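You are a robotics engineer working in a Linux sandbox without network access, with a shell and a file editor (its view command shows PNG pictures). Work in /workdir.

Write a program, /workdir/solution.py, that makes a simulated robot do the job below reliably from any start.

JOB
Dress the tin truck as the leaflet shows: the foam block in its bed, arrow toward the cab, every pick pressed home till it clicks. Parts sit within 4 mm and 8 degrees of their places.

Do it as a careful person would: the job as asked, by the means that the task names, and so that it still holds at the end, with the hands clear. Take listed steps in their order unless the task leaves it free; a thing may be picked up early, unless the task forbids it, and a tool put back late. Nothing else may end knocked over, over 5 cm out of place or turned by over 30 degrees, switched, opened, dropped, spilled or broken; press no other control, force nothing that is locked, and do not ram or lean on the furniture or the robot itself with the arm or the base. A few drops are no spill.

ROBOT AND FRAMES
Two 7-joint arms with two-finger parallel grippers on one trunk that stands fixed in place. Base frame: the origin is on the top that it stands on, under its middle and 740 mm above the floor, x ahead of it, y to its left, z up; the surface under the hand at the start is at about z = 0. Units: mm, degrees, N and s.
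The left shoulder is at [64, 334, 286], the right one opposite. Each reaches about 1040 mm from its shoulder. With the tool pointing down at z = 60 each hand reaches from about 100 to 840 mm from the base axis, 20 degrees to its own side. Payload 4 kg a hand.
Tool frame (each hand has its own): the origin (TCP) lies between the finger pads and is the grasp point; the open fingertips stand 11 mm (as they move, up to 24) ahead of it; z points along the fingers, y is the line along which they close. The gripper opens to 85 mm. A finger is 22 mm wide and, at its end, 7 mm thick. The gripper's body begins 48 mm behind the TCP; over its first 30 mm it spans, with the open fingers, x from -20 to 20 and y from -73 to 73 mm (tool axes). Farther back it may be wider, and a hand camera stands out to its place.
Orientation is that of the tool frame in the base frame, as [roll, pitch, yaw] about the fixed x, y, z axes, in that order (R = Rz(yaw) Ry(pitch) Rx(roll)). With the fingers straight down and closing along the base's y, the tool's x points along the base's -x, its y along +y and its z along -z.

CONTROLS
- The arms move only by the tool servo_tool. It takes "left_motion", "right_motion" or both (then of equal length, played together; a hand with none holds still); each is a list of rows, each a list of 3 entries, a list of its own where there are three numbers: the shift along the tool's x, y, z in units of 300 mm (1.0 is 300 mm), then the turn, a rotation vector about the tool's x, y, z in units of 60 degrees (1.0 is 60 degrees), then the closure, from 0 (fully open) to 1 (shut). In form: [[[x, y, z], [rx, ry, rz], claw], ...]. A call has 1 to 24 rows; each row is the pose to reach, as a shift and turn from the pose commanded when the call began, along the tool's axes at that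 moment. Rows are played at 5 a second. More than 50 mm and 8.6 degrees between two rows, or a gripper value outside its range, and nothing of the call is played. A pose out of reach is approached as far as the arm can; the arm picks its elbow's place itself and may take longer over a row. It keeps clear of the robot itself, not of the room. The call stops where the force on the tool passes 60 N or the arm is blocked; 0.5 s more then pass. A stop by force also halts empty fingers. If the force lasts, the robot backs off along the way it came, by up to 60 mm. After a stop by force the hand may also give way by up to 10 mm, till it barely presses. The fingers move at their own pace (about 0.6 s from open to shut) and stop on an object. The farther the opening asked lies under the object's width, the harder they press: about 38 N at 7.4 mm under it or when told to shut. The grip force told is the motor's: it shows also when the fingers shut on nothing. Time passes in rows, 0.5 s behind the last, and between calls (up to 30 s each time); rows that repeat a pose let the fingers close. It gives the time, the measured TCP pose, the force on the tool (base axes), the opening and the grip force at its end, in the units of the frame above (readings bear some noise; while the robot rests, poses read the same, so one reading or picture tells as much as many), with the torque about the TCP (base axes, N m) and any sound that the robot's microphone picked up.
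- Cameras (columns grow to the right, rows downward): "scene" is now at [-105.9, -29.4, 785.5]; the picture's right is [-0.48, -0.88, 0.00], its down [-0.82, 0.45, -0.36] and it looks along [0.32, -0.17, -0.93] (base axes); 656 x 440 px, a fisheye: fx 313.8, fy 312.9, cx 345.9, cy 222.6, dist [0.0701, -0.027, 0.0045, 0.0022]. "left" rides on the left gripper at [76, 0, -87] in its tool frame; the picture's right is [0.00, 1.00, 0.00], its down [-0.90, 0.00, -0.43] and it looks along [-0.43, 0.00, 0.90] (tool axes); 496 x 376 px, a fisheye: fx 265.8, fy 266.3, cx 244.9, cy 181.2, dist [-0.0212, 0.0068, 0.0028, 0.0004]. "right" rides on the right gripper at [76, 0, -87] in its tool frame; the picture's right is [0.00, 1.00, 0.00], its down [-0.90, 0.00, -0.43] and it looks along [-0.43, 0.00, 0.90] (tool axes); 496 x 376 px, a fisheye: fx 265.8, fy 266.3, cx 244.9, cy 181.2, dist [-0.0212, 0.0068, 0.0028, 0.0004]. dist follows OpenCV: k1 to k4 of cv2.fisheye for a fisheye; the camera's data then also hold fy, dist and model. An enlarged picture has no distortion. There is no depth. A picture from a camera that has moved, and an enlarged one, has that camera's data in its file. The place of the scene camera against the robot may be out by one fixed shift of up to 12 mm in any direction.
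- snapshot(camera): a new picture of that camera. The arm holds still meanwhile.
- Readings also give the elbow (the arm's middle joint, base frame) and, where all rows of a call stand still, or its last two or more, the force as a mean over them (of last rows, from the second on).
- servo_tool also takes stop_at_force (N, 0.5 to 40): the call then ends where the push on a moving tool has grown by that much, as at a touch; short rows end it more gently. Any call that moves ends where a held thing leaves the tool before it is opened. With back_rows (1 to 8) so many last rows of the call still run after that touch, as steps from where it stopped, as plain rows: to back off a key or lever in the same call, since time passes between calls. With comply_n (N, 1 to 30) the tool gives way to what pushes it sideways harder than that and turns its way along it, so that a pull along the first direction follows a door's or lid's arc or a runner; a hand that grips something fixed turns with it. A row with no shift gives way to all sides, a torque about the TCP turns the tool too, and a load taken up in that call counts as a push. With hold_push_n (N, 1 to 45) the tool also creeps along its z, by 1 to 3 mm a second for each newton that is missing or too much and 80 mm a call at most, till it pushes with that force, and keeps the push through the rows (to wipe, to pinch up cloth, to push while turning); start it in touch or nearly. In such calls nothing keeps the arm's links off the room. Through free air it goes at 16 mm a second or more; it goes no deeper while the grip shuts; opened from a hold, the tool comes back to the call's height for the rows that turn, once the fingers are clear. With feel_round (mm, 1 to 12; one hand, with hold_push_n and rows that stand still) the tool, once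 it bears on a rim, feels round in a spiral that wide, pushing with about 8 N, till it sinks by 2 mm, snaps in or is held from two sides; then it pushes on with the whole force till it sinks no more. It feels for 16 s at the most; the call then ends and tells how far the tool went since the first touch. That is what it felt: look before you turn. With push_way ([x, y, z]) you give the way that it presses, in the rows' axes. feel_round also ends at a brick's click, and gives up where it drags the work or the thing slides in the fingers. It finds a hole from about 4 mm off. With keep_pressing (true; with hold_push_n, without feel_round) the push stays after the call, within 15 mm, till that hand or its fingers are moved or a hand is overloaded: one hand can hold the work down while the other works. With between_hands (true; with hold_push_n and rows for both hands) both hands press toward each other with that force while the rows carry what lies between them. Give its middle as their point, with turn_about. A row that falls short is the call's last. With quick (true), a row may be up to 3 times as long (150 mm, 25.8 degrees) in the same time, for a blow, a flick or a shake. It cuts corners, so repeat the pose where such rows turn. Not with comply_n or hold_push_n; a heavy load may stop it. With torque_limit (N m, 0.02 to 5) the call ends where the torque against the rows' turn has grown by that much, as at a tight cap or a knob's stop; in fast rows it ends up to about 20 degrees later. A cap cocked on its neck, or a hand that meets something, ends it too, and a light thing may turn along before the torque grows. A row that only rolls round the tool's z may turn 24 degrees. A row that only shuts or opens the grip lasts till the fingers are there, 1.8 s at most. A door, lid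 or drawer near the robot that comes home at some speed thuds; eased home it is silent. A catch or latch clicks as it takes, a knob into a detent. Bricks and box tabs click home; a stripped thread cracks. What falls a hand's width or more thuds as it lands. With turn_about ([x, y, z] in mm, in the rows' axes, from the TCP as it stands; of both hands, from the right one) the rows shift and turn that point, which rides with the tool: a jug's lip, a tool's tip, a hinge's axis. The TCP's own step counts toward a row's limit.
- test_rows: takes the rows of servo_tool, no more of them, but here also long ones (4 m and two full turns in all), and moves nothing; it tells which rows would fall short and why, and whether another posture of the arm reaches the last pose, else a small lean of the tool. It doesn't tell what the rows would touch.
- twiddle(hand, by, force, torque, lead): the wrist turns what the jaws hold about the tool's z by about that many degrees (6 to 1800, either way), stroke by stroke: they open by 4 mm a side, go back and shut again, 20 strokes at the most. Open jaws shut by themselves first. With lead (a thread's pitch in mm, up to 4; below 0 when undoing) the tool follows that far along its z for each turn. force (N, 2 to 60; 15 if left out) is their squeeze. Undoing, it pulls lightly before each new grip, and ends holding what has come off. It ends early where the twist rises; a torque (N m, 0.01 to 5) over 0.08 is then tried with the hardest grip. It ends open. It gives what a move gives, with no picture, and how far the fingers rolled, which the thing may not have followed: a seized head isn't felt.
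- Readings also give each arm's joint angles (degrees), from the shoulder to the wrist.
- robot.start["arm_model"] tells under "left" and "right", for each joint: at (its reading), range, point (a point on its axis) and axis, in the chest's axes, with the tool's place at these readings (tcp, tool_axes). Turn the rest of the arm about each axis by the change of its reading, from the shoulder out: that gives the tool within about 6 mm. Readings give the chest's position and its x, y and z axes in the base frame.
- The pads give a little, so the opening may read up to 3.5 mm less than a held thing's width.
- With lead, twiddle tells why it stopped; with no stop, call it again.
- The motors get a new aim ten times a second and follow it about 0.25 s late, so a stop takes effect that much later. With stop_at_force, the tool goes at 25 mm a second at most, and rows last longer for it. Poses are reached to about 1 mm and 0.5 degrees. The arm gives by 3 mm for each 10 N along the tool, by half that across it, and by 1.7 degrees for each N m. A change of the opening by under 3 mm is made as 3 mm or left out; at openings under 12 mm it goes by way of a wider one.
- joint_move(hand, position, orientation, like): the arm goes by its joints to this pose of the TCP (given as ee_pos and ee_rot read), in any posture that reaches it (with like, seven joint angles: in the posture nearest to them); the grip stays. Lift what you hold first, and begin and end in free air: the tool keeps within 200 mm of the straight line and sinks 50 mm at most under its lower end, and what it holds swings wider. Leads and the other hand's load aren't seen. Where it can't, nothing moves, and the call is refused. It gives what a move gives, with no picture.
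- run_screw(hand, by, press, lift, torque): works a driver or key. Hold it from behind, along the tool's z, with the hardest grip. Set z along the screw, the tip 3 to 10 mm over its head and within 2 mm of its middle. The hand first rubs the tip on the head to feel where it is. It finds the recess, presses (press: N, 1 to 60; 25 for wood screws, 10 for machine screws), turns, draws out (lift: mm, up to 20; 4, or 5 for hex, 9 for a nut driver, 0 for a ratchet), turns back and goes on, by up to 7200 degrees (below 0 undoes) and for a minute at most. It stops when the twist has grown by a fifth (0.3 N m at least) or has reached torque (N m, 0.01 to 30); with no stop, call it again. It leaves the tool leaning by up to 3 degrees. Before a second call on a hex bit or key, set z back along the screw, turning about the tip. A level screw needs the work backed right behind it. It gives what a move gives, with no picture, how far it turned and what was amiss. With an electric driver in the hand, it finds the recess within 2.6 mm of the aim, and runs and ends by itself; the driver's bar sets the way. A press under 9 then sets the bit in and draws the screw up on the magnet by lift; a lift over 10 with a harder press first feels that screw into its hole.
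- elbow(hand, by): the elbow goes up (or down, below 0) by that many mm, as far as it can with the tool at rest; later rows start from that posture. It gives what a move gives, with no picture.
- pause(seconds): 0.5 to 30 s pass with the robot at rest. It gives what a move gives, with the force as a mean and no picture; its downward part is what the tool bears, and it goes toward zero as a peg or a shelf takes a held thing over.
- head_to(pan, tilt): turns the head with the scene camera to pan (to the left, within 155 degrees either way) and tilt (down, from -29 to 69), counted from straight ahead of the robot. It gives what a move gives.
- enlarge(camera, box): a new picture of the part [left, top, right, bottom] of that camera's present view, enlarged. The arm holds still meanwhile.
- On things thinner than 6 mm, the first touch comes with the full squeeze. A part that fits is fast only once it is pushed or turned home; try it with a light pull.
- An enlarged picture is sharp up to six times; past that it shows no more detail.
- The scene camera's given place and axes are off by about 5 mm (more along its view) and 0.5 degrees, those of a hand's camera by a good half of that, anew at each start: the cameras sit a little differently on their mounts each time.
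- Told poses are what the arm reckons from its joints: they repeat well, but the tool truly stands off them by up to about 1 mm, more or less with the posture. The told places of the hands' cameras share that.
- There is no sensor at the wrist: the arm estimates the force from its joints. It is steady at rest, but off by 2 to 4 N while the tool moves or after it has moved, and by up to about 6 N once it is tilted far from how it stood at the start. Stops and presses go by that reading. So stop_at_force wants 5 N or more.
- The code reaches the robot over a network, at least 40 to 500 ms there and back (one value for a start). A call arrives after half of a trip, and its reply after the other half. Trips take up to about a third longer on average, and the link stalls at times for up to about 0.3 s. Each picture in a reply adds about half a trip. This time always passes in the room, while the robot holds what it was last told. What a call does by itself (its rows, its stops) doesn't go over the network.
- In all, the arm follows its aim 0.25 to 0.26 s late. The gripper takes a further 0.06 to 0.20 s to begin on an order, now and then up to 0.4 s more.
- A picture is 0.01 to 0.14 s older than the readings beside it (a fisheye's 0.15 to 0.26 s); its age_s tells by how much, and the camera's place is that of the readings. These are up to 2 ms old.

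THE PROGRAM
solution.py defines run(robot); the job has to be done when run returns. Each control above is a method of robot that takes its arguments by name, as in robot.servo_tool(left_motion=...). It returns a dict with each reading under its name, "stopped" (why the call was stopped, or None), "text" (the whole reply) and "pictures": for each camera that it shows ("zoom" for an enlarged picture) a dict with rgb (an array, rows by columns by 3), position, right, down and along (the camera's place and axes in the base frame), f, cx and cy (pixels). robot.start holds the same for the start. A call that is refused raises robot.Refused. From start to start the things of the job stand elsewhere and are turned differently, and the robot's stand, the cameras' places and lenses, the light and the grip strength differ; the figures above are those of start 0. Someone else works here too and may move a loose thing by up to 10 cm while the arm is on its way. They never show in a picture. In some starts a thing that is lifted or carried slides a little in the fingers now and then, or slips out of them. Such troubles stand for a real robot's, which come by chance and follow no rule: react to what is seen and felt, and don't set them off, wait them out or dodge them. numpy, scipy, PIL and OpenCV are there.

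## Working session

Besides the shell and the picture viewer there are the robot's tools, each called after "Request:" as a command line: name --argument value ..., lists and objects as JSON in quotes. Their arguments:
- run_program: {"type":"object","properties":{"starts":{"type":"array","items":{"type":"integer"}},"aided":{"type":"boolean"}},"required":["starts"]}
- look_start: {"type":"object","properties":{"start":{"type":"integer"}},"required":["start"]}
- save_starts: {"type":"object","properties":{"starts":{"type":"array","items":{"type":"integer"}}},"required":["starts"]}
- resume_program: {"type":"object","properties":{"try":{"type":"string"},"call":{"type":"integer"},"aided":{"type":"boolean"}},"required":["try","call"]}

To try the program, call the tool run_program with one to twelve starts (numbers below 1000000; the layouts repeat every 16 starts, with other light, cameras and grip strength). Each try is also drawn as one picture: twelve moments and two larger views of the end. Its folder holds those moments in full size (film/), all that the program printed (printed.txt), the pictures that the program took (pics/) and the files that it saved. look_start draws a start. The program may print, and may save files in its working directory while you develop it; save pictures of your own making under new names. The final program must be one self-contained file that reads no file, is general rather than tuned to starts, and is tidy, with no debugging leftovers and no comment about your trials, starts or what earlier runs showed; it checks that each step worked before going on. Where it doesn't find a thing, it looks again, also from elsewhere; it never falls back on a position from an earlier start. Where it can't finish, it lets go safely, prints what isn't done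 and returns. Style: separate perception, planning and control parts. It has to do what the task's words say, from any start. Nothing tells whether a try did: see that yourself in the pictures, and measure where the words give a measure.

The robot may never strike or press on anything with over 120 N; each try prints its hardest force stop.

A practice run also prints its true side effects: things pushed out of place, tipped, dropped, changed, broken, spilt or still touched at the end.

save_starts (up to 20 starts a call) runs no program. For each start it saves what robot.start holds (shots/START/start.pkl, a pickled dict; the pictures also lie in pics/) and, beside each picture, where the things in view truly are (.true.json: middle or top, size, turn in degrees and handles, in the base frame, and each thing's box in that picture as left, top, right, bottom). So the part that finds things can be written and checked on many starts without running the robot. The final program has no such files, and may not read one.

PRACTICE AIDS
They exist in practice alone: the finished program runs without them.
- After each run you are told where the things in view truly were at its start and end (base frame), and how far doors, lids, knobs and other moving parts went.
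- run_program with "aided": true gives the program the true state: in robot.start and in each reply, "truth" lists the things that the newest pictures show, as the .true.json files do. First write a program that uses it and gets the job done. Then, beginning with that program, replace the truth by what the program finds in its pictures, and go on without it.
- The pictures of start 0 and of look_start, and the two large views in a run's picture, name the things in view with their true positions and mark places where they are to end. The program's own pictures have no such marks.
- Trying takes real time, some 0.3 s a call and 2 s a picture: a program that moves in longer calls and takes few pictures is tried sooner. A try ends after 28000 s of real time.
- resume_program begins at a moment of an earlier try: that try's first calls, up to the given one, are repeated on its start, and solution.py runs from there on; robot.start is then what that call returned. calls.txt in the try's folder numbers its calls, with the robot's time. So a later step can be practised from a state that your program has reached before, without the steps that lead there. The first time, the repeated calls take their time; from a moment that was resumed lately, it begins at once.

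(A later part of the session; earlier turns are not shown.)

```bash
cd /workdir; cat src/72_foam.py; cat src/70_looking.py
```

```text
# =============================================================================
# The job: the foam block
# =============================================================================

RIDGE_GRIPS = np.array([shift(112 * Z) @ turn(Z, roll) @ turn(Y, lean) @ turn(X, 180)
                        for roll in (0, 180) for lean in (0, -12, 12)])
RIDGE_WIDTH, RIDGE_OPENING, RIDGE_SQUEEZE = 38, 62, 22
OVER_BED = np.array([-25.0, 0, 105])
FOAM_BALLS = np.vstack([grid(np.linspace(-66, 66, 7), np.linspace(-38.5, 38.5, 4), [15, 42, 70], [15]),
                        grid(np.linspace(-24, 66, 5), [0], [95], [18])])


class Loader:
    """Puts the foam into the truck's bed."""

    def __init__(self, arms, scene, pilot, lookout):
        self.arms, self.scene, self.pilot, self.lookout = arms, scene, pilot, lookout

    def in_bed(self):
        distance, angle = apart(self.scene.frames["foam"], self.scene.bed())
        return distance < 4 and angle < 4

    def in_the_way(self):
        """The loose picks that the foam would touch on its way down into the bed."""
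        way = place_balls(self.scene.bed() @ shift([OVER_BED, 100 * Z, 50 * Z]), FOAM_BALLS).reshape(-1, 4)
        return [pick for pick in self.scene.loose if pick.balls[:, 2].max() > 90 and ball_room(pick.balls, way) < 8]

    def choose_grip(self, hand):
        world, start = self.scene.world().without("foam"), self.arms.joints(hand)
        ends = np.array([self.scene.frames["foam"], self.scene.bed()])
        tools = shift(np.outer([0, 60, 130], Z)) @ (ends @ RIDGE_GRIPS[:, None])[:, :, None]
        good, joints = reachable(world, hand, tools)
        room = world.room(place_balls(tools, hand_balls(RIDGE_OPENING))).min((1, 2))
        costs = (effort(start, joints[:, 0, 2]) + effort(joints[:, 0, 2], joints[:, 1, 2]) + np.maximum(0, 15 - room)
                 + 0.3 * angle_between(RIDGE_GRIPS[:, :3, 2], -Z) + posture_cost(joints).max((1, 2))
                 + np.where(good.all((1, 2)) & (room > 1), 0, np.inf))
        if not np.isfinite(costs.min()):
            raise NoWay("no way to carry the foam")
        return RIDGE_GRIPS[costs.argmin()]

    def foam_in_view(self, hand, foam, reach):
        """The foam's frame as the hand's camera sees it from near by, or None."""
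        width = min(1.0, self.arms.gap(hand) / RIDGE_WIDTH)
        picture = self.arms.close_up(hand, place(squashed(foam, width), HOLES), 20)
        rings = find_rings(picture, squashed(foam, width), reach)
        if len(rings) < 4:
            return None
        foam, miss = fit_foam(picture, rings, foam, (20, 20, 5, 2, 10, 5), width)
        return foam if miss < 0.8 else None

    def take(self, hand):
        """Lift the foam by its ridge; gives the tool's pose in the foam's frame."""
        arms, grip = self.arms, self.choose_grip(hand)
        arms.set_gap(hand, RIDGE_OPENING)
        self.pilot.go(hand, self.scene.frames["foam"] @ grip @ shift(-70 * Z))
        foam = self.foam_in_view(hand, self.scene.frames["foam"], 10)
        if foam is None:
            raise Setback("the foam is not where it was seen")
        if arms.slide(hand, foam @ grip @ shift(-40 * Z)) or arms.slide(hand, foam @ grip, stop_at_force=12):
            arms.slide(hand, foam @ grip @ shift(-70 * Z))
            raise Setback("the hand met something over the foam")
        grip = inverse(foam) @ arms.tool(hand)
        if not RIDGE_SQUEEZE + 1 < arms.set_gap(hand, RIDGE_SQUEEZE) < RIDGE_WIDTH + 3:
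            self.let_go(hand)
            raise Setback("the fingers missed the foam's ridge")
        del self.scene.frames["foam"]
        arms.load[hand] = place_balls(inverse(grip), FOAM_BALLS)
        arms.slide(hand, shift(50 * Z) @ arms.tool(hand), row_mm=12)
        return grip

    def let_go(self, hand):
        self.arms.set_gap(hand, RIDGE_OPENING)
        self.arms.load[hand] = np.zeros((0, 4))
        self.arms.slide(hand, shift(70 * Z) @ self.arms.tool(hand))

    def measure_grip(self, hand, grip):
        tool = self.arms.tool(hand)
        foam = self.foam_in_view(hand, tool @ inverse(grip), 12) if self.arms.gap(hand) > RIDGE_SQUEEZE + 1 else None
        if foam is None:
            raise Setback("the foam has slipped")
        return inverse(foam) @ tool

    def lower(self, hand, grip):
        """Lower the foam into the bed, feeling for the rim."""
        arms, bed = self.arms, self.scene.bed()
        self.pilot.go(hand, bed @ shift(OVER_BED) @ grip)
        for aside in (0 * X, -2 * X, 2 * X, -3 * Y, 3 * Y):
            grip = self.measure_grip(hand, grip)
            arms.slide(hand, bed @ shift(aside - 4 * X + 100 * Z) @ grip, bed @ shift(aside + 88 * Z) @ grip, row_mm=10)
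            if not arms.slide(hand, bed @ shift(aside + 66 * Z) @ grip, row_mm=2, stop_at_force=7):
                arms.slide(hand, bed @ shift(8 * Z) @ grip, row_mm=5, stop_at_force=12)
                arms.slide(hand, bed @ shift(-3 * Z) @ grip, row_mm=2, stop_at_force=7)
                if (arms.tool(hand) @ inverse(grip))[2, 3] < bed[2, 3] + 12:
                    return
            arms.slide(hand, bed @ shift(aside + 100 * Z) @ grip, row_mm=10)
        raise Setback("the foam does not go into the bed")

    def load(self, hand):
        """One go at it. If that fails, the foam is set down where it was taken."""
        origin = self.scene.frames["foam"]
        grip = self.take(hand)
        try:
            self.lower(hand, grip)
        except Setback:
            if self.arms.gap(hand) > RIDGE_SQUEEZE + 1:
                self.pilot.go(hand, shift(50 * Z) @ origin @ grip)
                self.arms.slide(hand, shift(-3 * Z) @ origin @ grip, stop_at_force=7)
            raise
        finally:
            self.scene.frames["foam"] = self.arms.tool(hand) @ inverse(grip)
            self.let_go(hand)
# =============================================================================
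# The job: looking
# =============================================================================

ROUGH, FINE = 2.5, 0.7    # how far a camera may be off before and after its calibration


class Lookout:
    """Takes the pictures that keep the scene up to date."""

    def __init__(self, arms, scene, pilot):
        self.arms, self.scene, self.pilot = arms, scene, pilot

    def overview(self, spot, hands=HANDS, leans=(0, 10, 20, 30)):
        """A whole and an enlarged picture from high above a spot."""
        eyes = eyes_round(spot, leans, [SURVEY_HEIGHT])
        hand = self.pilot.face(spot, eyes, 0.2 * angle_between(eyes - spot, Z), hands)
        return [self.arms.picture(hand), self.arms.picture(hand, SURVEY_BOX)]

    def survey(self):
        """Find the large things, looking again from elsewhere while some are missing; gives the pictures."""
        pictures = []
        for offset in (0 * Z, np.array([-70.0, 90, 0])):
            for hand, x, y in SURVEY:
                with contextlib.suppress(Setback):
                    pictures += self.overview(np.array([x, y, 0]) + offset, [hand])
            for camera in self.arms.cameras.values():
                own = [picture for picture in pictures if picture.camera is camera and picture.lens is None]
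                camera.grey = table_grey(own) if own else camera.grey
            missing = self.scene.read_survey(pictures)
            if not missing:
                break
        if "truck" in missing or "foam" in missing:
            raise Setback("not found: " + ", ".join(missing))
        return pictures

    def foam_picture(self, hand, margin=22.0):
        return self.arms.close_up(hand, place(self.scene.frames["foam"], HOLES), margin)

    def look_at_foam(self, hands=HANDS):
        """Locate the foam by its rings from above; gives the picture and the rings."""
        scene, earlier = self.scene, []
        for _ in range(5):
            foam = scene.frames["foam"]
            spot = place(foam, 95 * Z)
            eyes = eyes_round(spot, (0, 12, 24), (240, 320))
            costs = (0.15 * angle_between(eyes - spot, Z) + 6 * sameness(spot, eyes, earlier, 20)
                     + 8 * hidden_share(scene.world(), eyes, place(foam, HOLES[scene.free_holes()] + Z)))
            picture = self.foam_picture(self.pilot.face(spot, eyes, costs, hands), 35)
            moved = foam_by_heads(picture, foam, scene.home)
            if moved is not None:
                scene.move_foam(moved)
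                continue
            guesses = upright(np.array([0, -16, 16]), 0, 0) if scene.loaded else turn(Z, [0, 180])
            found = locate_foam(picture, foam @ guesses, scene.free_holes())
            if found:
                scene.move_foam(found[0])
                return picture, found[1]
            earlier.append(picture.eye)
            self.find_foam_anew(hands)
        raise Setback("the foam's holes are not in sight")

    def find_foam_anew(self, hands):
        """Look from high above for a foam block, or a loaded truck, that is not where it was."""
        scene = self.scene
        if scene.loaded:
            self.find_truck_anew()
            scene.frames["foam"] = scene.bed()
            return
        foam = scene.frames["foam"]
        rough = find_foam(self.overview(foam[:3, 3] * (1, 1, 0), hands), foam[2, 3])
        if rough is not None:
            scene.frames["foam"] = rough

    def find_truck_anew(self):
        spots = place(self.scene.frames["truck"], np.outer([-150, 0, 150], X))
        truck = find_truck(sum((self.overview(spot) for spot in spots), []), self.scene.table)
        if truck is not None:
            self.scene.frames["truck"] = truck

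    def calibrate(self, hand):
        """Calibrate a hand's camera on the foam."""
        sightings = [self.look_at_foam([hand])]
        turns = [self.arms.tool(hand)]
        while len(sightings) < 4 and len(turns) < 7:
            foam = self.scene.frames["foam"]
            spot = place(foam, 95 * Z)
            eyes = eyes_round(spot, (15, 30, 42), (220, 300))
            turned = np.min([apart(looking_poses(spot, eyes), tool)[1] for tool in turns], 0)
            costs = (12 * hidden_share(self.scene.world(), eyes, place(foam, HOLES + Z))
                     + 6 * sameness(spot, eyes, [picture.eye for picture, _ in sightings], 50))
            self.pilot.face(spot, eyes, costs[:, None] + 0.1 * np.maximum(0, 75 - turned), [hand])
            turns.append(self.arms.tool(hand))
            picture = self.foam_picture(hand)
            rings = find_rings(picture, foam, 10)
            if len(rings) >= 6 and fit_foam(picture, rings, foam)[1] < 0.3:
                sightings.append((picture, rings))
        foam, miss = calibrate(sightings, self.scene.frames["foam"])
        if miss > 1.5:
            self.arms.cameras[hand].mount = np.eye(4)
            raise Setback("the views of the foam disagree")
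        self.scene.move_foam(foam)

    def look_at_bed(self, hand):
        """Measure the truck's frame by the rim of its bed."""
        for _ in range(3):
            truck, pictures = self.scene.frames["truck"], []
            spot = place(truck, BED_FLOOR * (1, 1, 0) + BED_RIM["height"] * Z)
            for side in (-1, 1):
                eyes = eyes_round(spot, (0, 10, 20), (230,))
                wanted = place(truck, (-15, 70 * side, 220)) + spot - truck[:3, 3]
                self.pilot.face(spot, eyes, 0.05 * np.linalg.norm(eyes - wanted, axis=1), [hand])
                pictures.append(self.arms.close_up(hand, spot + 80 * directions_round([90], 90), 45))
            truck, match = fit_truck(pictures, truck)
            if match > 0.06:
                self.scene.frames["truck"] = truck
                return
            self.find_truck_anew()
        raise Setback("the truck's bed is not in sight")

    def look_at_rack(self, name):
        rack = self.scene.frames[name]
        pictures = sum((self.overview(spot) for spot in place(rack, np.outer([-110, 110], X))), [])
        found = find_rack(pictures, BOXES[name][0])
        if found is not None and apart(found, rack)[0] < 40:
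            self.scene.frames[name] = found

    def hideouts(self):
        """Spots at which picks escape the view from above, each with the way from which to look and its lean."""
        frames, spots = self.scene.frames, []
        for name, height, places in (("square rack", 90, [(0, 0, 0, 1), (0, 0, 1, -1)]),
                                     ("truck", 20, [(-217, 0, -1, 0), (217, 0, 1, 0)]),
                                     ("long rack", 80, [(-110, 0, -1, 1), (110, 0, 1, 1)]),
                                     ("truck", 20, [(x, 90 * side, 0, side) for side in (-1, 1) for x in (-110, 110)])):
            spots += [(place(frames[name], (x, y, height)), frames[name][:3, :3] @ unit((dx, dy, 0)))
                      for x, y, dx, dy in places if name in frames]
        return spots

    def look_aslant(self, spot, side):
        eyes = eyes_round(spot, (35, 45, 55), (330, 420), 15)
        wanted = spot + 330 * unit(side + Z)
        costs = (0.08 * angle_between(eyes - spot, wanted - spot)
                 + 8 * hidden_share(self.scene.fixtures(), eyes, spot[None]))
        return self.arms.close_up(self.pilot.face(spot, eyes, costs), spot, 150)

    def search(self, kinds, pictures=(), near=None):
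        """Look for picks until the kinds are all found: near a spot, from above, and then from the sides."""
        pictures, doubtful = list(pictures), []
        above = [np.array([x, y, 0.0]) for _, x, y in SURVEY] if not pictures else []
        if near is not None:
            above = [near * (1, 1, 0), *sorted(above, key=lambda spot: np.linalg.norm(spot - near))]
        looks = [(None, None)] * bool(pictures) + [(spot, None) for spot in above] + self.hideouts()
        for spot, side in looks:
            wanted, showing = [kind for kind in self.scene.missing() if kind in kinds], pictures
            if not wanted:
                return
            if spot is not None:
                try:
                    fresh = self.overview(spot) if side is None else [self.look_aslant(spot, side)]
                except NoWay:
                    continue
                showing, pictures = fresh + clearest(pictures, spot, self.scene.fixtures(), 3), pictures + fresh
            found = self.scene.find(wanted, showing, ROUGH)
            self.scene.loose += [pick for pick in found if pick.score > SURE]
            doubtful += [pick for pick in found if pick.score <= SURE]
        for pick in distinct(doubtful, self.scene.loose):
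            if pick.kind in self.scene.missing():
                self.scene.loose.append(pick)

    def examine(self, pick):
        """Measure a loose pick from several sides; gives it anew, with the pictures."""
        kind, pictures, hands, best = pick.kind, [], HANDS, pick
        for count in range(1, 6):
            eyes = eyes_round(best.middle, (0, 20, 35, 50, 62), (230, 350))
            costs = pick_view_costs(self.scene.lacking(pick).world(), best, eyes, [picture.eye for picture in pictures])
            hands = [self.pilot.face(best.middle, eyes, costs, hands)]
            pictures.append(self.arms.close_up(hands[0], place(best.frame, [kind.tip, kind.top * Z]), 50))
            if count == 1:
                continue
            fits = [resting_pick(kind, best.frame, pictures, self.scene.fixtures(), FINE)]
            if fits[0].score < CLEAR:
                fits += self.scene.lacking(pick).find([kind], pictures, FINE)
            fit = settled(max(fits, key=lambda fit: fit.score), pictures, self.scene.fixtures(), FINE)
            best = fit if fit.score > LIKELY else best
            if fit.score > (CLEAR if count < 3 else SURE) and fit.spread < 2.5 or fit.score < UNSEEN:
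                break
        self.scene.loose.remove(pick)
        if fit.score < LIKELY + 0.04:
            raise Lost(f"the {kind.name} is not where it was seen", pick.middle)
        fit.frame = shift(np.clip((fit.balls[:, 3] - fit.balls[:, 2]).max(), 0, 3) * Z) @ fit.frame
        self.scene.loose.append(fit)
        return fit, pictures

    def pick_picture(self, hand, pick, margin=28.0):
        return self.arms.close_up(hand, place(pick.frame, [pick.kind.tip, pick.kind.top * Z]), margin)

    def foam_has_left(self, hand):
        """Whether a hand's camera, from where it is, shows the foam far from where it was."""
        return foam_by_heads(self.foam_picture(hand, 15), self.scene.frames["foam"], self.scene.home) is not None

    def follow_foam(self, hand):
        """Correct the foam's frame by the rings that a hand's camera sees from where it is."""
        foam, picture, world = self.scene.frames["foam"], self.foam_picture(hand, 15), self.scene.fixtures()
        if foam_by_heads(picture, foam, self.scene.home) is not None:
            return False
        holes = [hole for hole in self.scene.free_holes()
                 if hidden_share(world, picture.eye[None], place(foam, HOLES[hole, None] + Z))[0] == 0]
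        for reach in (5, 13):
            rings = find_rings(picture, foam, reach, holes)
            if rings:
                foam, miss = fit_foam(picture, rings, foam, (4, 4, 0.3, 0.1, 0.1, 0.6))
                if miss < 0.5:
                    self.scene.move_foam(foam)
                    return True
        return False
```

```bash
cd /workdir; cat src/42_large.py; cat src/80_job.py
```

```text
# =============================================================================
# Perception: the truck, the racks, the easel and the foam
# =============================================================================

MAP_CELL, MAP_X, MAP_Y = 5.0, np.arange(-200, 750, 5.0), np.arange(-1050, 450, 5.0)


def plan_view(pictures, colour, height):
    """A colour's map on a level plane, as a mean of the steepest views."""
    points = grid(MAP_X, MAP_Y, [height])
    total, weight = np.zeros(len(points)), np.full(len(points), 1e-4)
    for picture in pictures:
        share = picture.sees(points, 2) * unit(picture.eye - points)[:, 2] ** 12
        total += share * np.nan_to_num(look_up(picture.map(colour, 1), picture.project(points)))
        weight += share
    return (total / weight).reshape(len(MAP_X), len(MAP_Y)).astype(np.float32)


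def best_rectangle(plan, length, width):
    """Where a filled rectangle stands out best from its surroundings, and how well."""
    reach = int(np.hypot(length, width) / 2 / MAP_CELL) + 5
    cells = grid(*[np.arange(-reach, reach + 1) * MAP_CELL] * 2, [0])
    best = (-1.0, None)
    for yaw in range(0, 180, 4):
        over = (np.abs(place(turn(Z, -yaw), cells))[:, :2] - (length / 2, width / 2)).max(1)
        inside, round_it = over < 0, (over > 3) & (over < 20)
        kernel = (inside / inside.sum() - round_it / round_it.sum()).reshape(2 * reach + 1, -1)
        match = cv2.filter2D(plan, -1, kernel.astype(np.float32), borderType=cv2.BORDER_CONSTANT)
        i, j = np.unravel_index(match.argmax(), match.shape)
        best = max(best, (float(match[i, j]), upright(MAP_X[i], MAP_Y[j], yaw)), key=lambda item: item[0])
    return best


def settle(score, frame, reach, swing, rounds=4):
    """Shift and turn an upright frame to where `score` is highest."""
    steps = grid(*[np.linspace(-1, 1, 7)] * 3)
    for _ in range(rounds):
        frames = frame @ upright(*(steps * (reach, reach, swing)).T)
        scores = score(frames)
        frame, reach, swing = frames[scores.argmax()], reach * 0.45, swing * 0.45
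    return frame, float(scores.max())


def edge_values(outline, frames, picture, inset):
    """The colours' values just inside and just outside an outline."""
    points, normals = outline.contour(frames, picture.eye)
    inset = np.broadcast_to(inset, outline.slack.shape)[:, None]
    pairs = points[..., None, :] + normals[..., None, :] * (inset * (-1, 1))[..., None]
    blur = 0.6 * inset.min() * picture.pixels_per_mm(points.reshape(-1, 3).mean(0))
    return np.moveaxis(picture.read(outline.colour, pairs, blur), -1, 0)


def outline_score(outline, pictures, inset):
    def score(frames):
        contrasts = np.concatenate([np.subtract(*edge_values(outline, frames, picture, inset))
                                    for picture in pictures], -1)
        return np.nansum(contrasts, -1) / max(20, np.isfinite(contrasts).sum(-1).mean())
    return score


def find_rack(pictures, box):
    match, frame = best_rectangle(plan_view(pictures, "wood", box[5]), 2 * box[1], 2 * box[3])
    if match < 0.5:
        return None
    close = [picture for picture in pictures if picture.lens is None]
    return settle(outline_score(block_outline("wood", box), close, 3.0), frame, 9, 4)[0]


def rim_score(pictures, width):
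    """How much brighter the bed's rim is than what lies to either side of it."""
    rear, front, side, height = BED_RIM.values()
    runs = [np.linspace(a, b, 24) for a, b in (((rear + 6, -side, height), (front, -side, height)),
                                               ((rear + 6, side, height), (front, side, height)),
                                               ((rear, 6 - side, height), (rear, side - 6, height)))]
    points = np.vstack([run[:, None] + width * np.outer((0, -1, 1), across) for run, across in zip(runs, (Y, Y, X))])

    def score(frames):
        total, count = 0.0, 0.0
        for picture in pictures:
            places = place(frames, points.reshape(-1, 3)).reshape(len(frames), 3, -1, 3, 3)
            blur = 0.3 * width * picture.pixels_per_mm(places[0, 0, 0, 0])
            light = look_up(picture.map("light", blur), picture.project(places))
            ridge = np.minimum(light[..., :1] - light[..., 1:], 0.25)
            ridge = 0.75 * ridge.min(-1) + 0.25 * ridge.max(-1)
            total, count = total + np.nansum(ridge, (1, 2)), count + np.isfinite(ridge).sum((1, 2))
        return total / np.maximum(count, 72)
    return score


def find_table(pictures):
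    """The table's edges (near x, far x, right y, left y)."""
    plan = plan_view(pictures, "grey", 0) - 0.3
    ahead, across = plan[:, (MAP_Y > -850) & (MAP_Y < 300)].mean(1), plan[(MAP_X > 150) & (MAP_X < 500)].mean(0)
    ahead, across = np.cumsum(ahead), np.cumsum(across)
    return np.array([-90, MAP_X[ahead.argmax()], MAP_Y[across.argmin()], MAP_Y[across.argmax()]]) + MAP_CELL / 2


def over_table(table, x, y, margin=0.0):
    return (x > table[0] + margin) & (x < table[1] - margin) & (y > table[2] + margin) & (y < table[3] - margin)


def find_truck(pictures, table):
    """The truck's frame: on the table under its middle, x toward the cab."""
    plan = plan_view(pictures, "white", 90) * (over_table(table, MAP_X[:, None], MAP_Y, 50) & (MAP_X[:, None] > 60))
    match, frame = best_rectangle(plan, 425, 175)
    if match < 0.25:
        return None
    close = [picture for picture in pictures if picture.lens is None]
    tries = [settle(rim_score(close, 5.0), frame @ upright(x, y, flip), 9, 4, 2)
             for flip in (0, 180) for x in (-16, 0, 16) for y in (-14, 0, 14)]
    return settle(rim_score(close, 3.5), max(tries, key=lambda item: item[1])[0], 3, 1.5, 3)[0]


def fit_truck(pictures, guess):
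    """The truck's frame from near pictures of its bed, and how well the rim shows there."""
    to_bed = shift(BED_FLOOR * (1, 1, 0))
    bed, match = guess @ to_bed, 0.0
    for width, reach, swing in ((4.0, 9, 3), (2.5, 2, 1)):
        rim = rim_score(pictures, width)
        bed, match = settle(lambda beds: rim(beds @ inverse(to_bed)), bed, reach, swing, 3)
    return bed @ inverse(to_bed), match


def find_easel(pictures):
    """The frame of the leaflet's easel: at the middle of its foot, x toward its reader."""
    along, up = np.linspace(-200, 200, 30), np.array([-0.44, 0, 0.9])
    edges = [(y * Y, up) for y in along] + [(side * Y * 210 + up * h, -side * Y)
                                            for side in (-1, 1) for h in np.linspace(10, 200, 12)]

    def scorer(inset):
        points = np.array([(point + inset * inward, point - inset * inward) for point, inward in edges])

        def score(frames):
            total = 0.0
            for picture in pictures:
                places = place(frames, points.reshape(-1, 3)).reshape(len(frames), -1, 2, 3)
                paper = picture.map("light", inset / 6) - 0.8 * picture.map("grey", inset / 6)
                light = look_up(paper, picture.project(places))
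                step = np.clip(light[..., 0] - light[..., 1], -0.5, 0.5) * picture.sees(places[..., 0, :])
                total = total + np.nansum(step, -1)
            return total / len(edges) / len(pictures)
        return score

    pictures = [picture for picture in pictures if picture.lens is not None and picture.eye[1] < -250
                and picture.eye[0] < 350]
    frames = upright(*grid(np.arange(-20, 230, 12), np.arange(-760, -520, 16), range(-12, 13, 4)).T)
    frame, match = settle(scorer(5.0), frames[scorer(12.0)(frames).argmax()], 14, 4)
    return frame if match > 0.06 else None


def find_foam(pictures, floor=0.0):
    """A first idea of the frame of the foam on a floor; its ends may be swapped."""
    plan = plan_view(pictures, "foam+stem", floor + 70)
    match, frame = best_rectangle(plan, 162, 107)
    return shift(floor * Z) @ frame if match > 0.45 else None


def find_ring(picture, centre, frame, reach):
    """The pixel at the middle of a hole's ring that lies within `reach` of `centre`, or None."""
    scale = 4.0 if reach < 6 else 2.5
    half = int((reach + 9) * scale)
    offsets = grid(*[(np.arange(2 * half + 1) - half) / scale] * 2)[:, ::-1].reshape(2 * half + 1, -1, 2)
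    plane = frame[:3, :2].T
    if not picture.sees(centre, 8):
        return None
    patch = cv2.remap(picture.rgb, picture.project(centre + offsets @ plane).astype(np.float32), None,
                      cv2.INTER_CUBIC, borderMode=cv2.BORDER_REPLICATE).astype(np.float32)
    logs, radius = np.log(patch + 8), np.linalg.norm(offsets, axis=-1)
    trim = slice(half - int(8.5 * scale), half + int(8.5 * scale) + 1)

    def mean_over(inner, outer, image=logs):
        band = np.clip((radius - inner) * scale + 0.5, 0, 1) * np.clip((outer - radius) * scale + 0.5, 0, 1)
        return cv2.filter2D(image, -1, (band[trim, trim] / band.sum()).astype(np.float32))

    hole, ring, surround = mean_over(-1, 2.6), mean_over(3.8, 6.2), mean_over(7.2, 8.4)
    unevenness = np.sqrt(np.maximum(mean_over(3.8, 6.2, logs * logs) - ring ** 2, 0).sum(-1))
    match = np.linalg.norm(ring - surround, axis=-1) + 0.35 * (ring - hole).sum(-1) - 2 * unevenness
    match[(radius > reach) | ((surround - hole).mean(-1) < 0.15)] = 0
    if match.max() < 0.35:
        return None
    middle = offsets.reshape(-1, 2)[match.argmax()]
    spokes, radii = turn(Z, np.arange(0, 360, 7.5))[:, :2, 0], np.arange(4.7, 8.8, 0.125)
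    circle = np.column_stack([spokes, np.ones(len(spokes))])
    for _ in range(2):
        places = (middle + spokes[:, None] * radii[:, None]) * scale + half
        profile = cv2.remap(patch, places.astype(np.float32), None, cv2.INTER_LINEAR)
        change = np.median(profile[:, -6:].mean(1) - profile[:, :6].mean(1), axis=0)
        slope = np.maximum(np.diff(profile, axis=1) @ change, 0) ** 3
        edge, weight = slope @ (radii[1:] + radii[:-1]) / 2 / (slope.sum(1) + 1e-9), np.ones(len(spokes))
        for _ in range(5):
            fit = np.linalg.lstsq(circle * weight[:, None], edge * weight, rcond=None)[0]
            weight = 1 / (1 + ((edge - circle @ fit) / 0.25) ** 2)
        middle = middle + fit[:2]
    if abs(fit[2] - RING_RADIUS) > 0.7 or np.median(np.abs(edge - circle @ fit)) > 0.2:
        return None
    return picture.project(centre + middle @ plane)


def find_rings(picture, foam, reach, holes=range(len(HOLES))):
    """The rings that are in view near their expected places, as {hole: pixel}."""
    pixels = {hole: find_ring(picture, place(foam, HOLES[hole]), foam, reach) for hole in holes}
    return {hole: pixel for hole, pixel in pixels.items() if pixel is not None}


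def ring_misses(picture, rings, foam, frame=None):
    """In millimetres, how far the rings seen are from where the foam's frame puts them."""
    holes = place(foam, HOLES[list(rings)])
    miss = picture.project(holes, frame) - np.array(list(rings.values()))
    return miss.ravel() / picture.pixels_per_mm(holes[0])


def squashed(foam, width):
    """The foam's frame while a grip squashes it to a share of its width."""
    return foam @ np.diag([1, width, 1, 1])


def fit_foam(picture, rings, guess, slack=(20, 20, 20, 10, 10, 10), width=1.0):
    """The foam's frame from its rings, and the typical miss. A `width` under 1 is fitted too."""
    def misses(step):
        return ring_misses(picture, rings, squashed(guess @ nudge(step), width + step[6] * (width < 1)))

    slack = np.append(slack, 0.05)
    step = least_squares(lambda step: np.append(misses(step) / 0.2, step / slack), np.zeros(7), loss="soft_l1").x
    return guess @ nudge(step), float(np.median(np.abs(misses(step))))


def locate_foam(picture, guesses, holes):
    """The foam's frame by its rings, from the best of some rough guesses; None if they aren't there."""
    guess = max(guesses, key=lambda frame: len(find_rings(picture, frame, 11, holes)))
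    for reach in (11, 4):
        rings = find_rings(picture, guess, reach, holes)
        if len(rings) < len(holes) / 2:
            return None
        guess, miss = fit_foam(picture, rings, guess, (20, 20, 5, 1.5, 1.5, 10))
    return (guess, rings) if miss < 0.4 else None


def foam_by_heads(picture, foam, home):
    """A rough new frame of the foam if the heads of the picks that are `home` show it far off; else None."""
    heads = [(kind.colour, HOLES[index] + kind.head * Z) for index, kind in home.items() if not kind.flat]
    if len(heads) < 3 or angle_between(picture.eye - foam[:3, 3], Z) > 30:
        return None
    steps = grid(np.arange(-120, 121, 6), np.arange(-120, 121, 6), [-10, 0, 10])
    frames, blur = foam @ upright(*steps.T), 14 * picture.pixels_per_mm(foam[:3, 3])
    match = sum(np.nan_to_num(look_up(picture.map(colour, blur), picture.project(place(frames, head))), nan=0.15)
                for colour, head in heads)
    near = np.hypot(steps[:, 0], steps[:, 1]) < 15
    return frames[match.argmax()] if match.max() > match[near].max() + 0.8 else None


def calibrate(sightings, foam):
    """Correct the mount of the camera that saw the resting foam from several sides.

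    Gives the foam's frame and the typical miss.
    """
    def misses(steps):
        return np.concatenate([ring_misses(picture, rings, foam @ nudge(steps[:6]), picture.told @ nudge(steps[6:]))
                               for picture, rings in sightings])

    slack = np.array([50, 50, 50, 3, 3, 20, 3, 3, 4, 0.4, 0.4, 0.4])
    steps = least_squares(lambda steps: np.append(misses(steps) / 1.5, steps / slack), np.zeros(12)).x
    sightings[0][0].camera.mount = nudge(steps[6:])
    return foam @ nudge(steps[:6]), float(np.sqrt(np.mean(misses(steps) ** 2)))
# =============================================================================
# The job
# =============================================================================

def attempt(step, tries):
    """Do a step, again after each setback; tells whether it worked in the end."""
    for _ in range(tries):
        try:
            step()
            return True
        except (Setback, ValueError, LookupError, ArithmeticError) as setback:    # or a reckoning that came to nothing
            print("setback:", setback)
    return False


class Job:
    def __init__(self, robot):
        self.arms, self.scene = Arms(robot), Scene()
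        self.pilot = Pilot(self.arms, self.scene)
        self.lookout = Lookout(self.arms, self.scene, self.pilot)
        self.loader = Loader(self.arms, self.scene, self.pilot, self.lookout)
        self.shifter = Shifter(self.arms, self.scene, self.pilot, self.lookout)
        self.planter = Planter(self.arms, self.scene, self.pilot, self.lookout, self.shifter)
        self.carrier = None    # the hand that carries the foam

    def look_round(self):
        pictures = self.lookout.survey()
        foam = self.scene.frames["foam"]
        self.carrier = min(HANDS, key=lambda hand: np.linalg.norm(SHOULDER[hand] - foam[:3, 3]))
        self.lookout.calibrate(self.carrier)
        foam = self.scene.frames["foam"]
        self.scene.read_survey(pictures)
        self.scene.frames["foam"] = foam
        self.lookout.search(self.scene.missing(), pictures)

    def load_foam(self):
        if self.planter.handler.hand is not None:
            self.planter.handler.put_down()
        for pick in self.loader.in_the_way():
            self.planter.lay_aside(pick)
        self.lookout.look_at_bed(self.carrier)
        self.lookout.look_at_foam([self.carrier])
        if not self.loader.in_bed():
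            self.loader.load(self.carrier)
            self.lookout.look_at_foam([self.carrier])
        if not self.loader.in_bed():
            raise Setback("the foam does not sit right in the bed")
        self.scene.loaded = True

    def plant(self, index):
        kind = LEAFLET[index][0]
        try:
            self.planter.plant(index)
        except Lost as loss:
            attempt(self.lookout.look_at_foam, 1)
            self.lookout.search(self.scene.missing(), near=loss.spot)
            raise
        self.scene.home[index] = kind

    def plant_all(self):
        """Go through the leaflet, and once more through the holes that stayed empty."""
        for tries in (9, 6):
            for index in self.scene.free_holes():
                self.planter.begin()
                attempt(functools.partial(self.plant, index), tries)

    def clear_away(self):
        if self.planter.handler.hand is not None:
            attempt(self.planter.handler.put_down, 3)
        if self.scene.loaded:
            attempt(self.shifter.roll_back, 3)
        attempt(self.pilot.park_both, 2)

    def report(self):
        if not self.scene.loaded:
            print("not done: the foam is not in the bed")
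        for index in self.scene.free_holes():
            print(f"not done: the {LEAFLET[index][0].name} at {LEAFLET[index][1]} is not home")

    def do(self):
        if attempt(self.look_round, 2) and attempt(self.load_foam, 4):
            attempt(functools.partial(self.lookout.calibrate, OTHER[self.carrier]), 4)
            self.plant_all()
        self.clear_away()
        self.report()


def run(robot):
    Job(robot).do()
```

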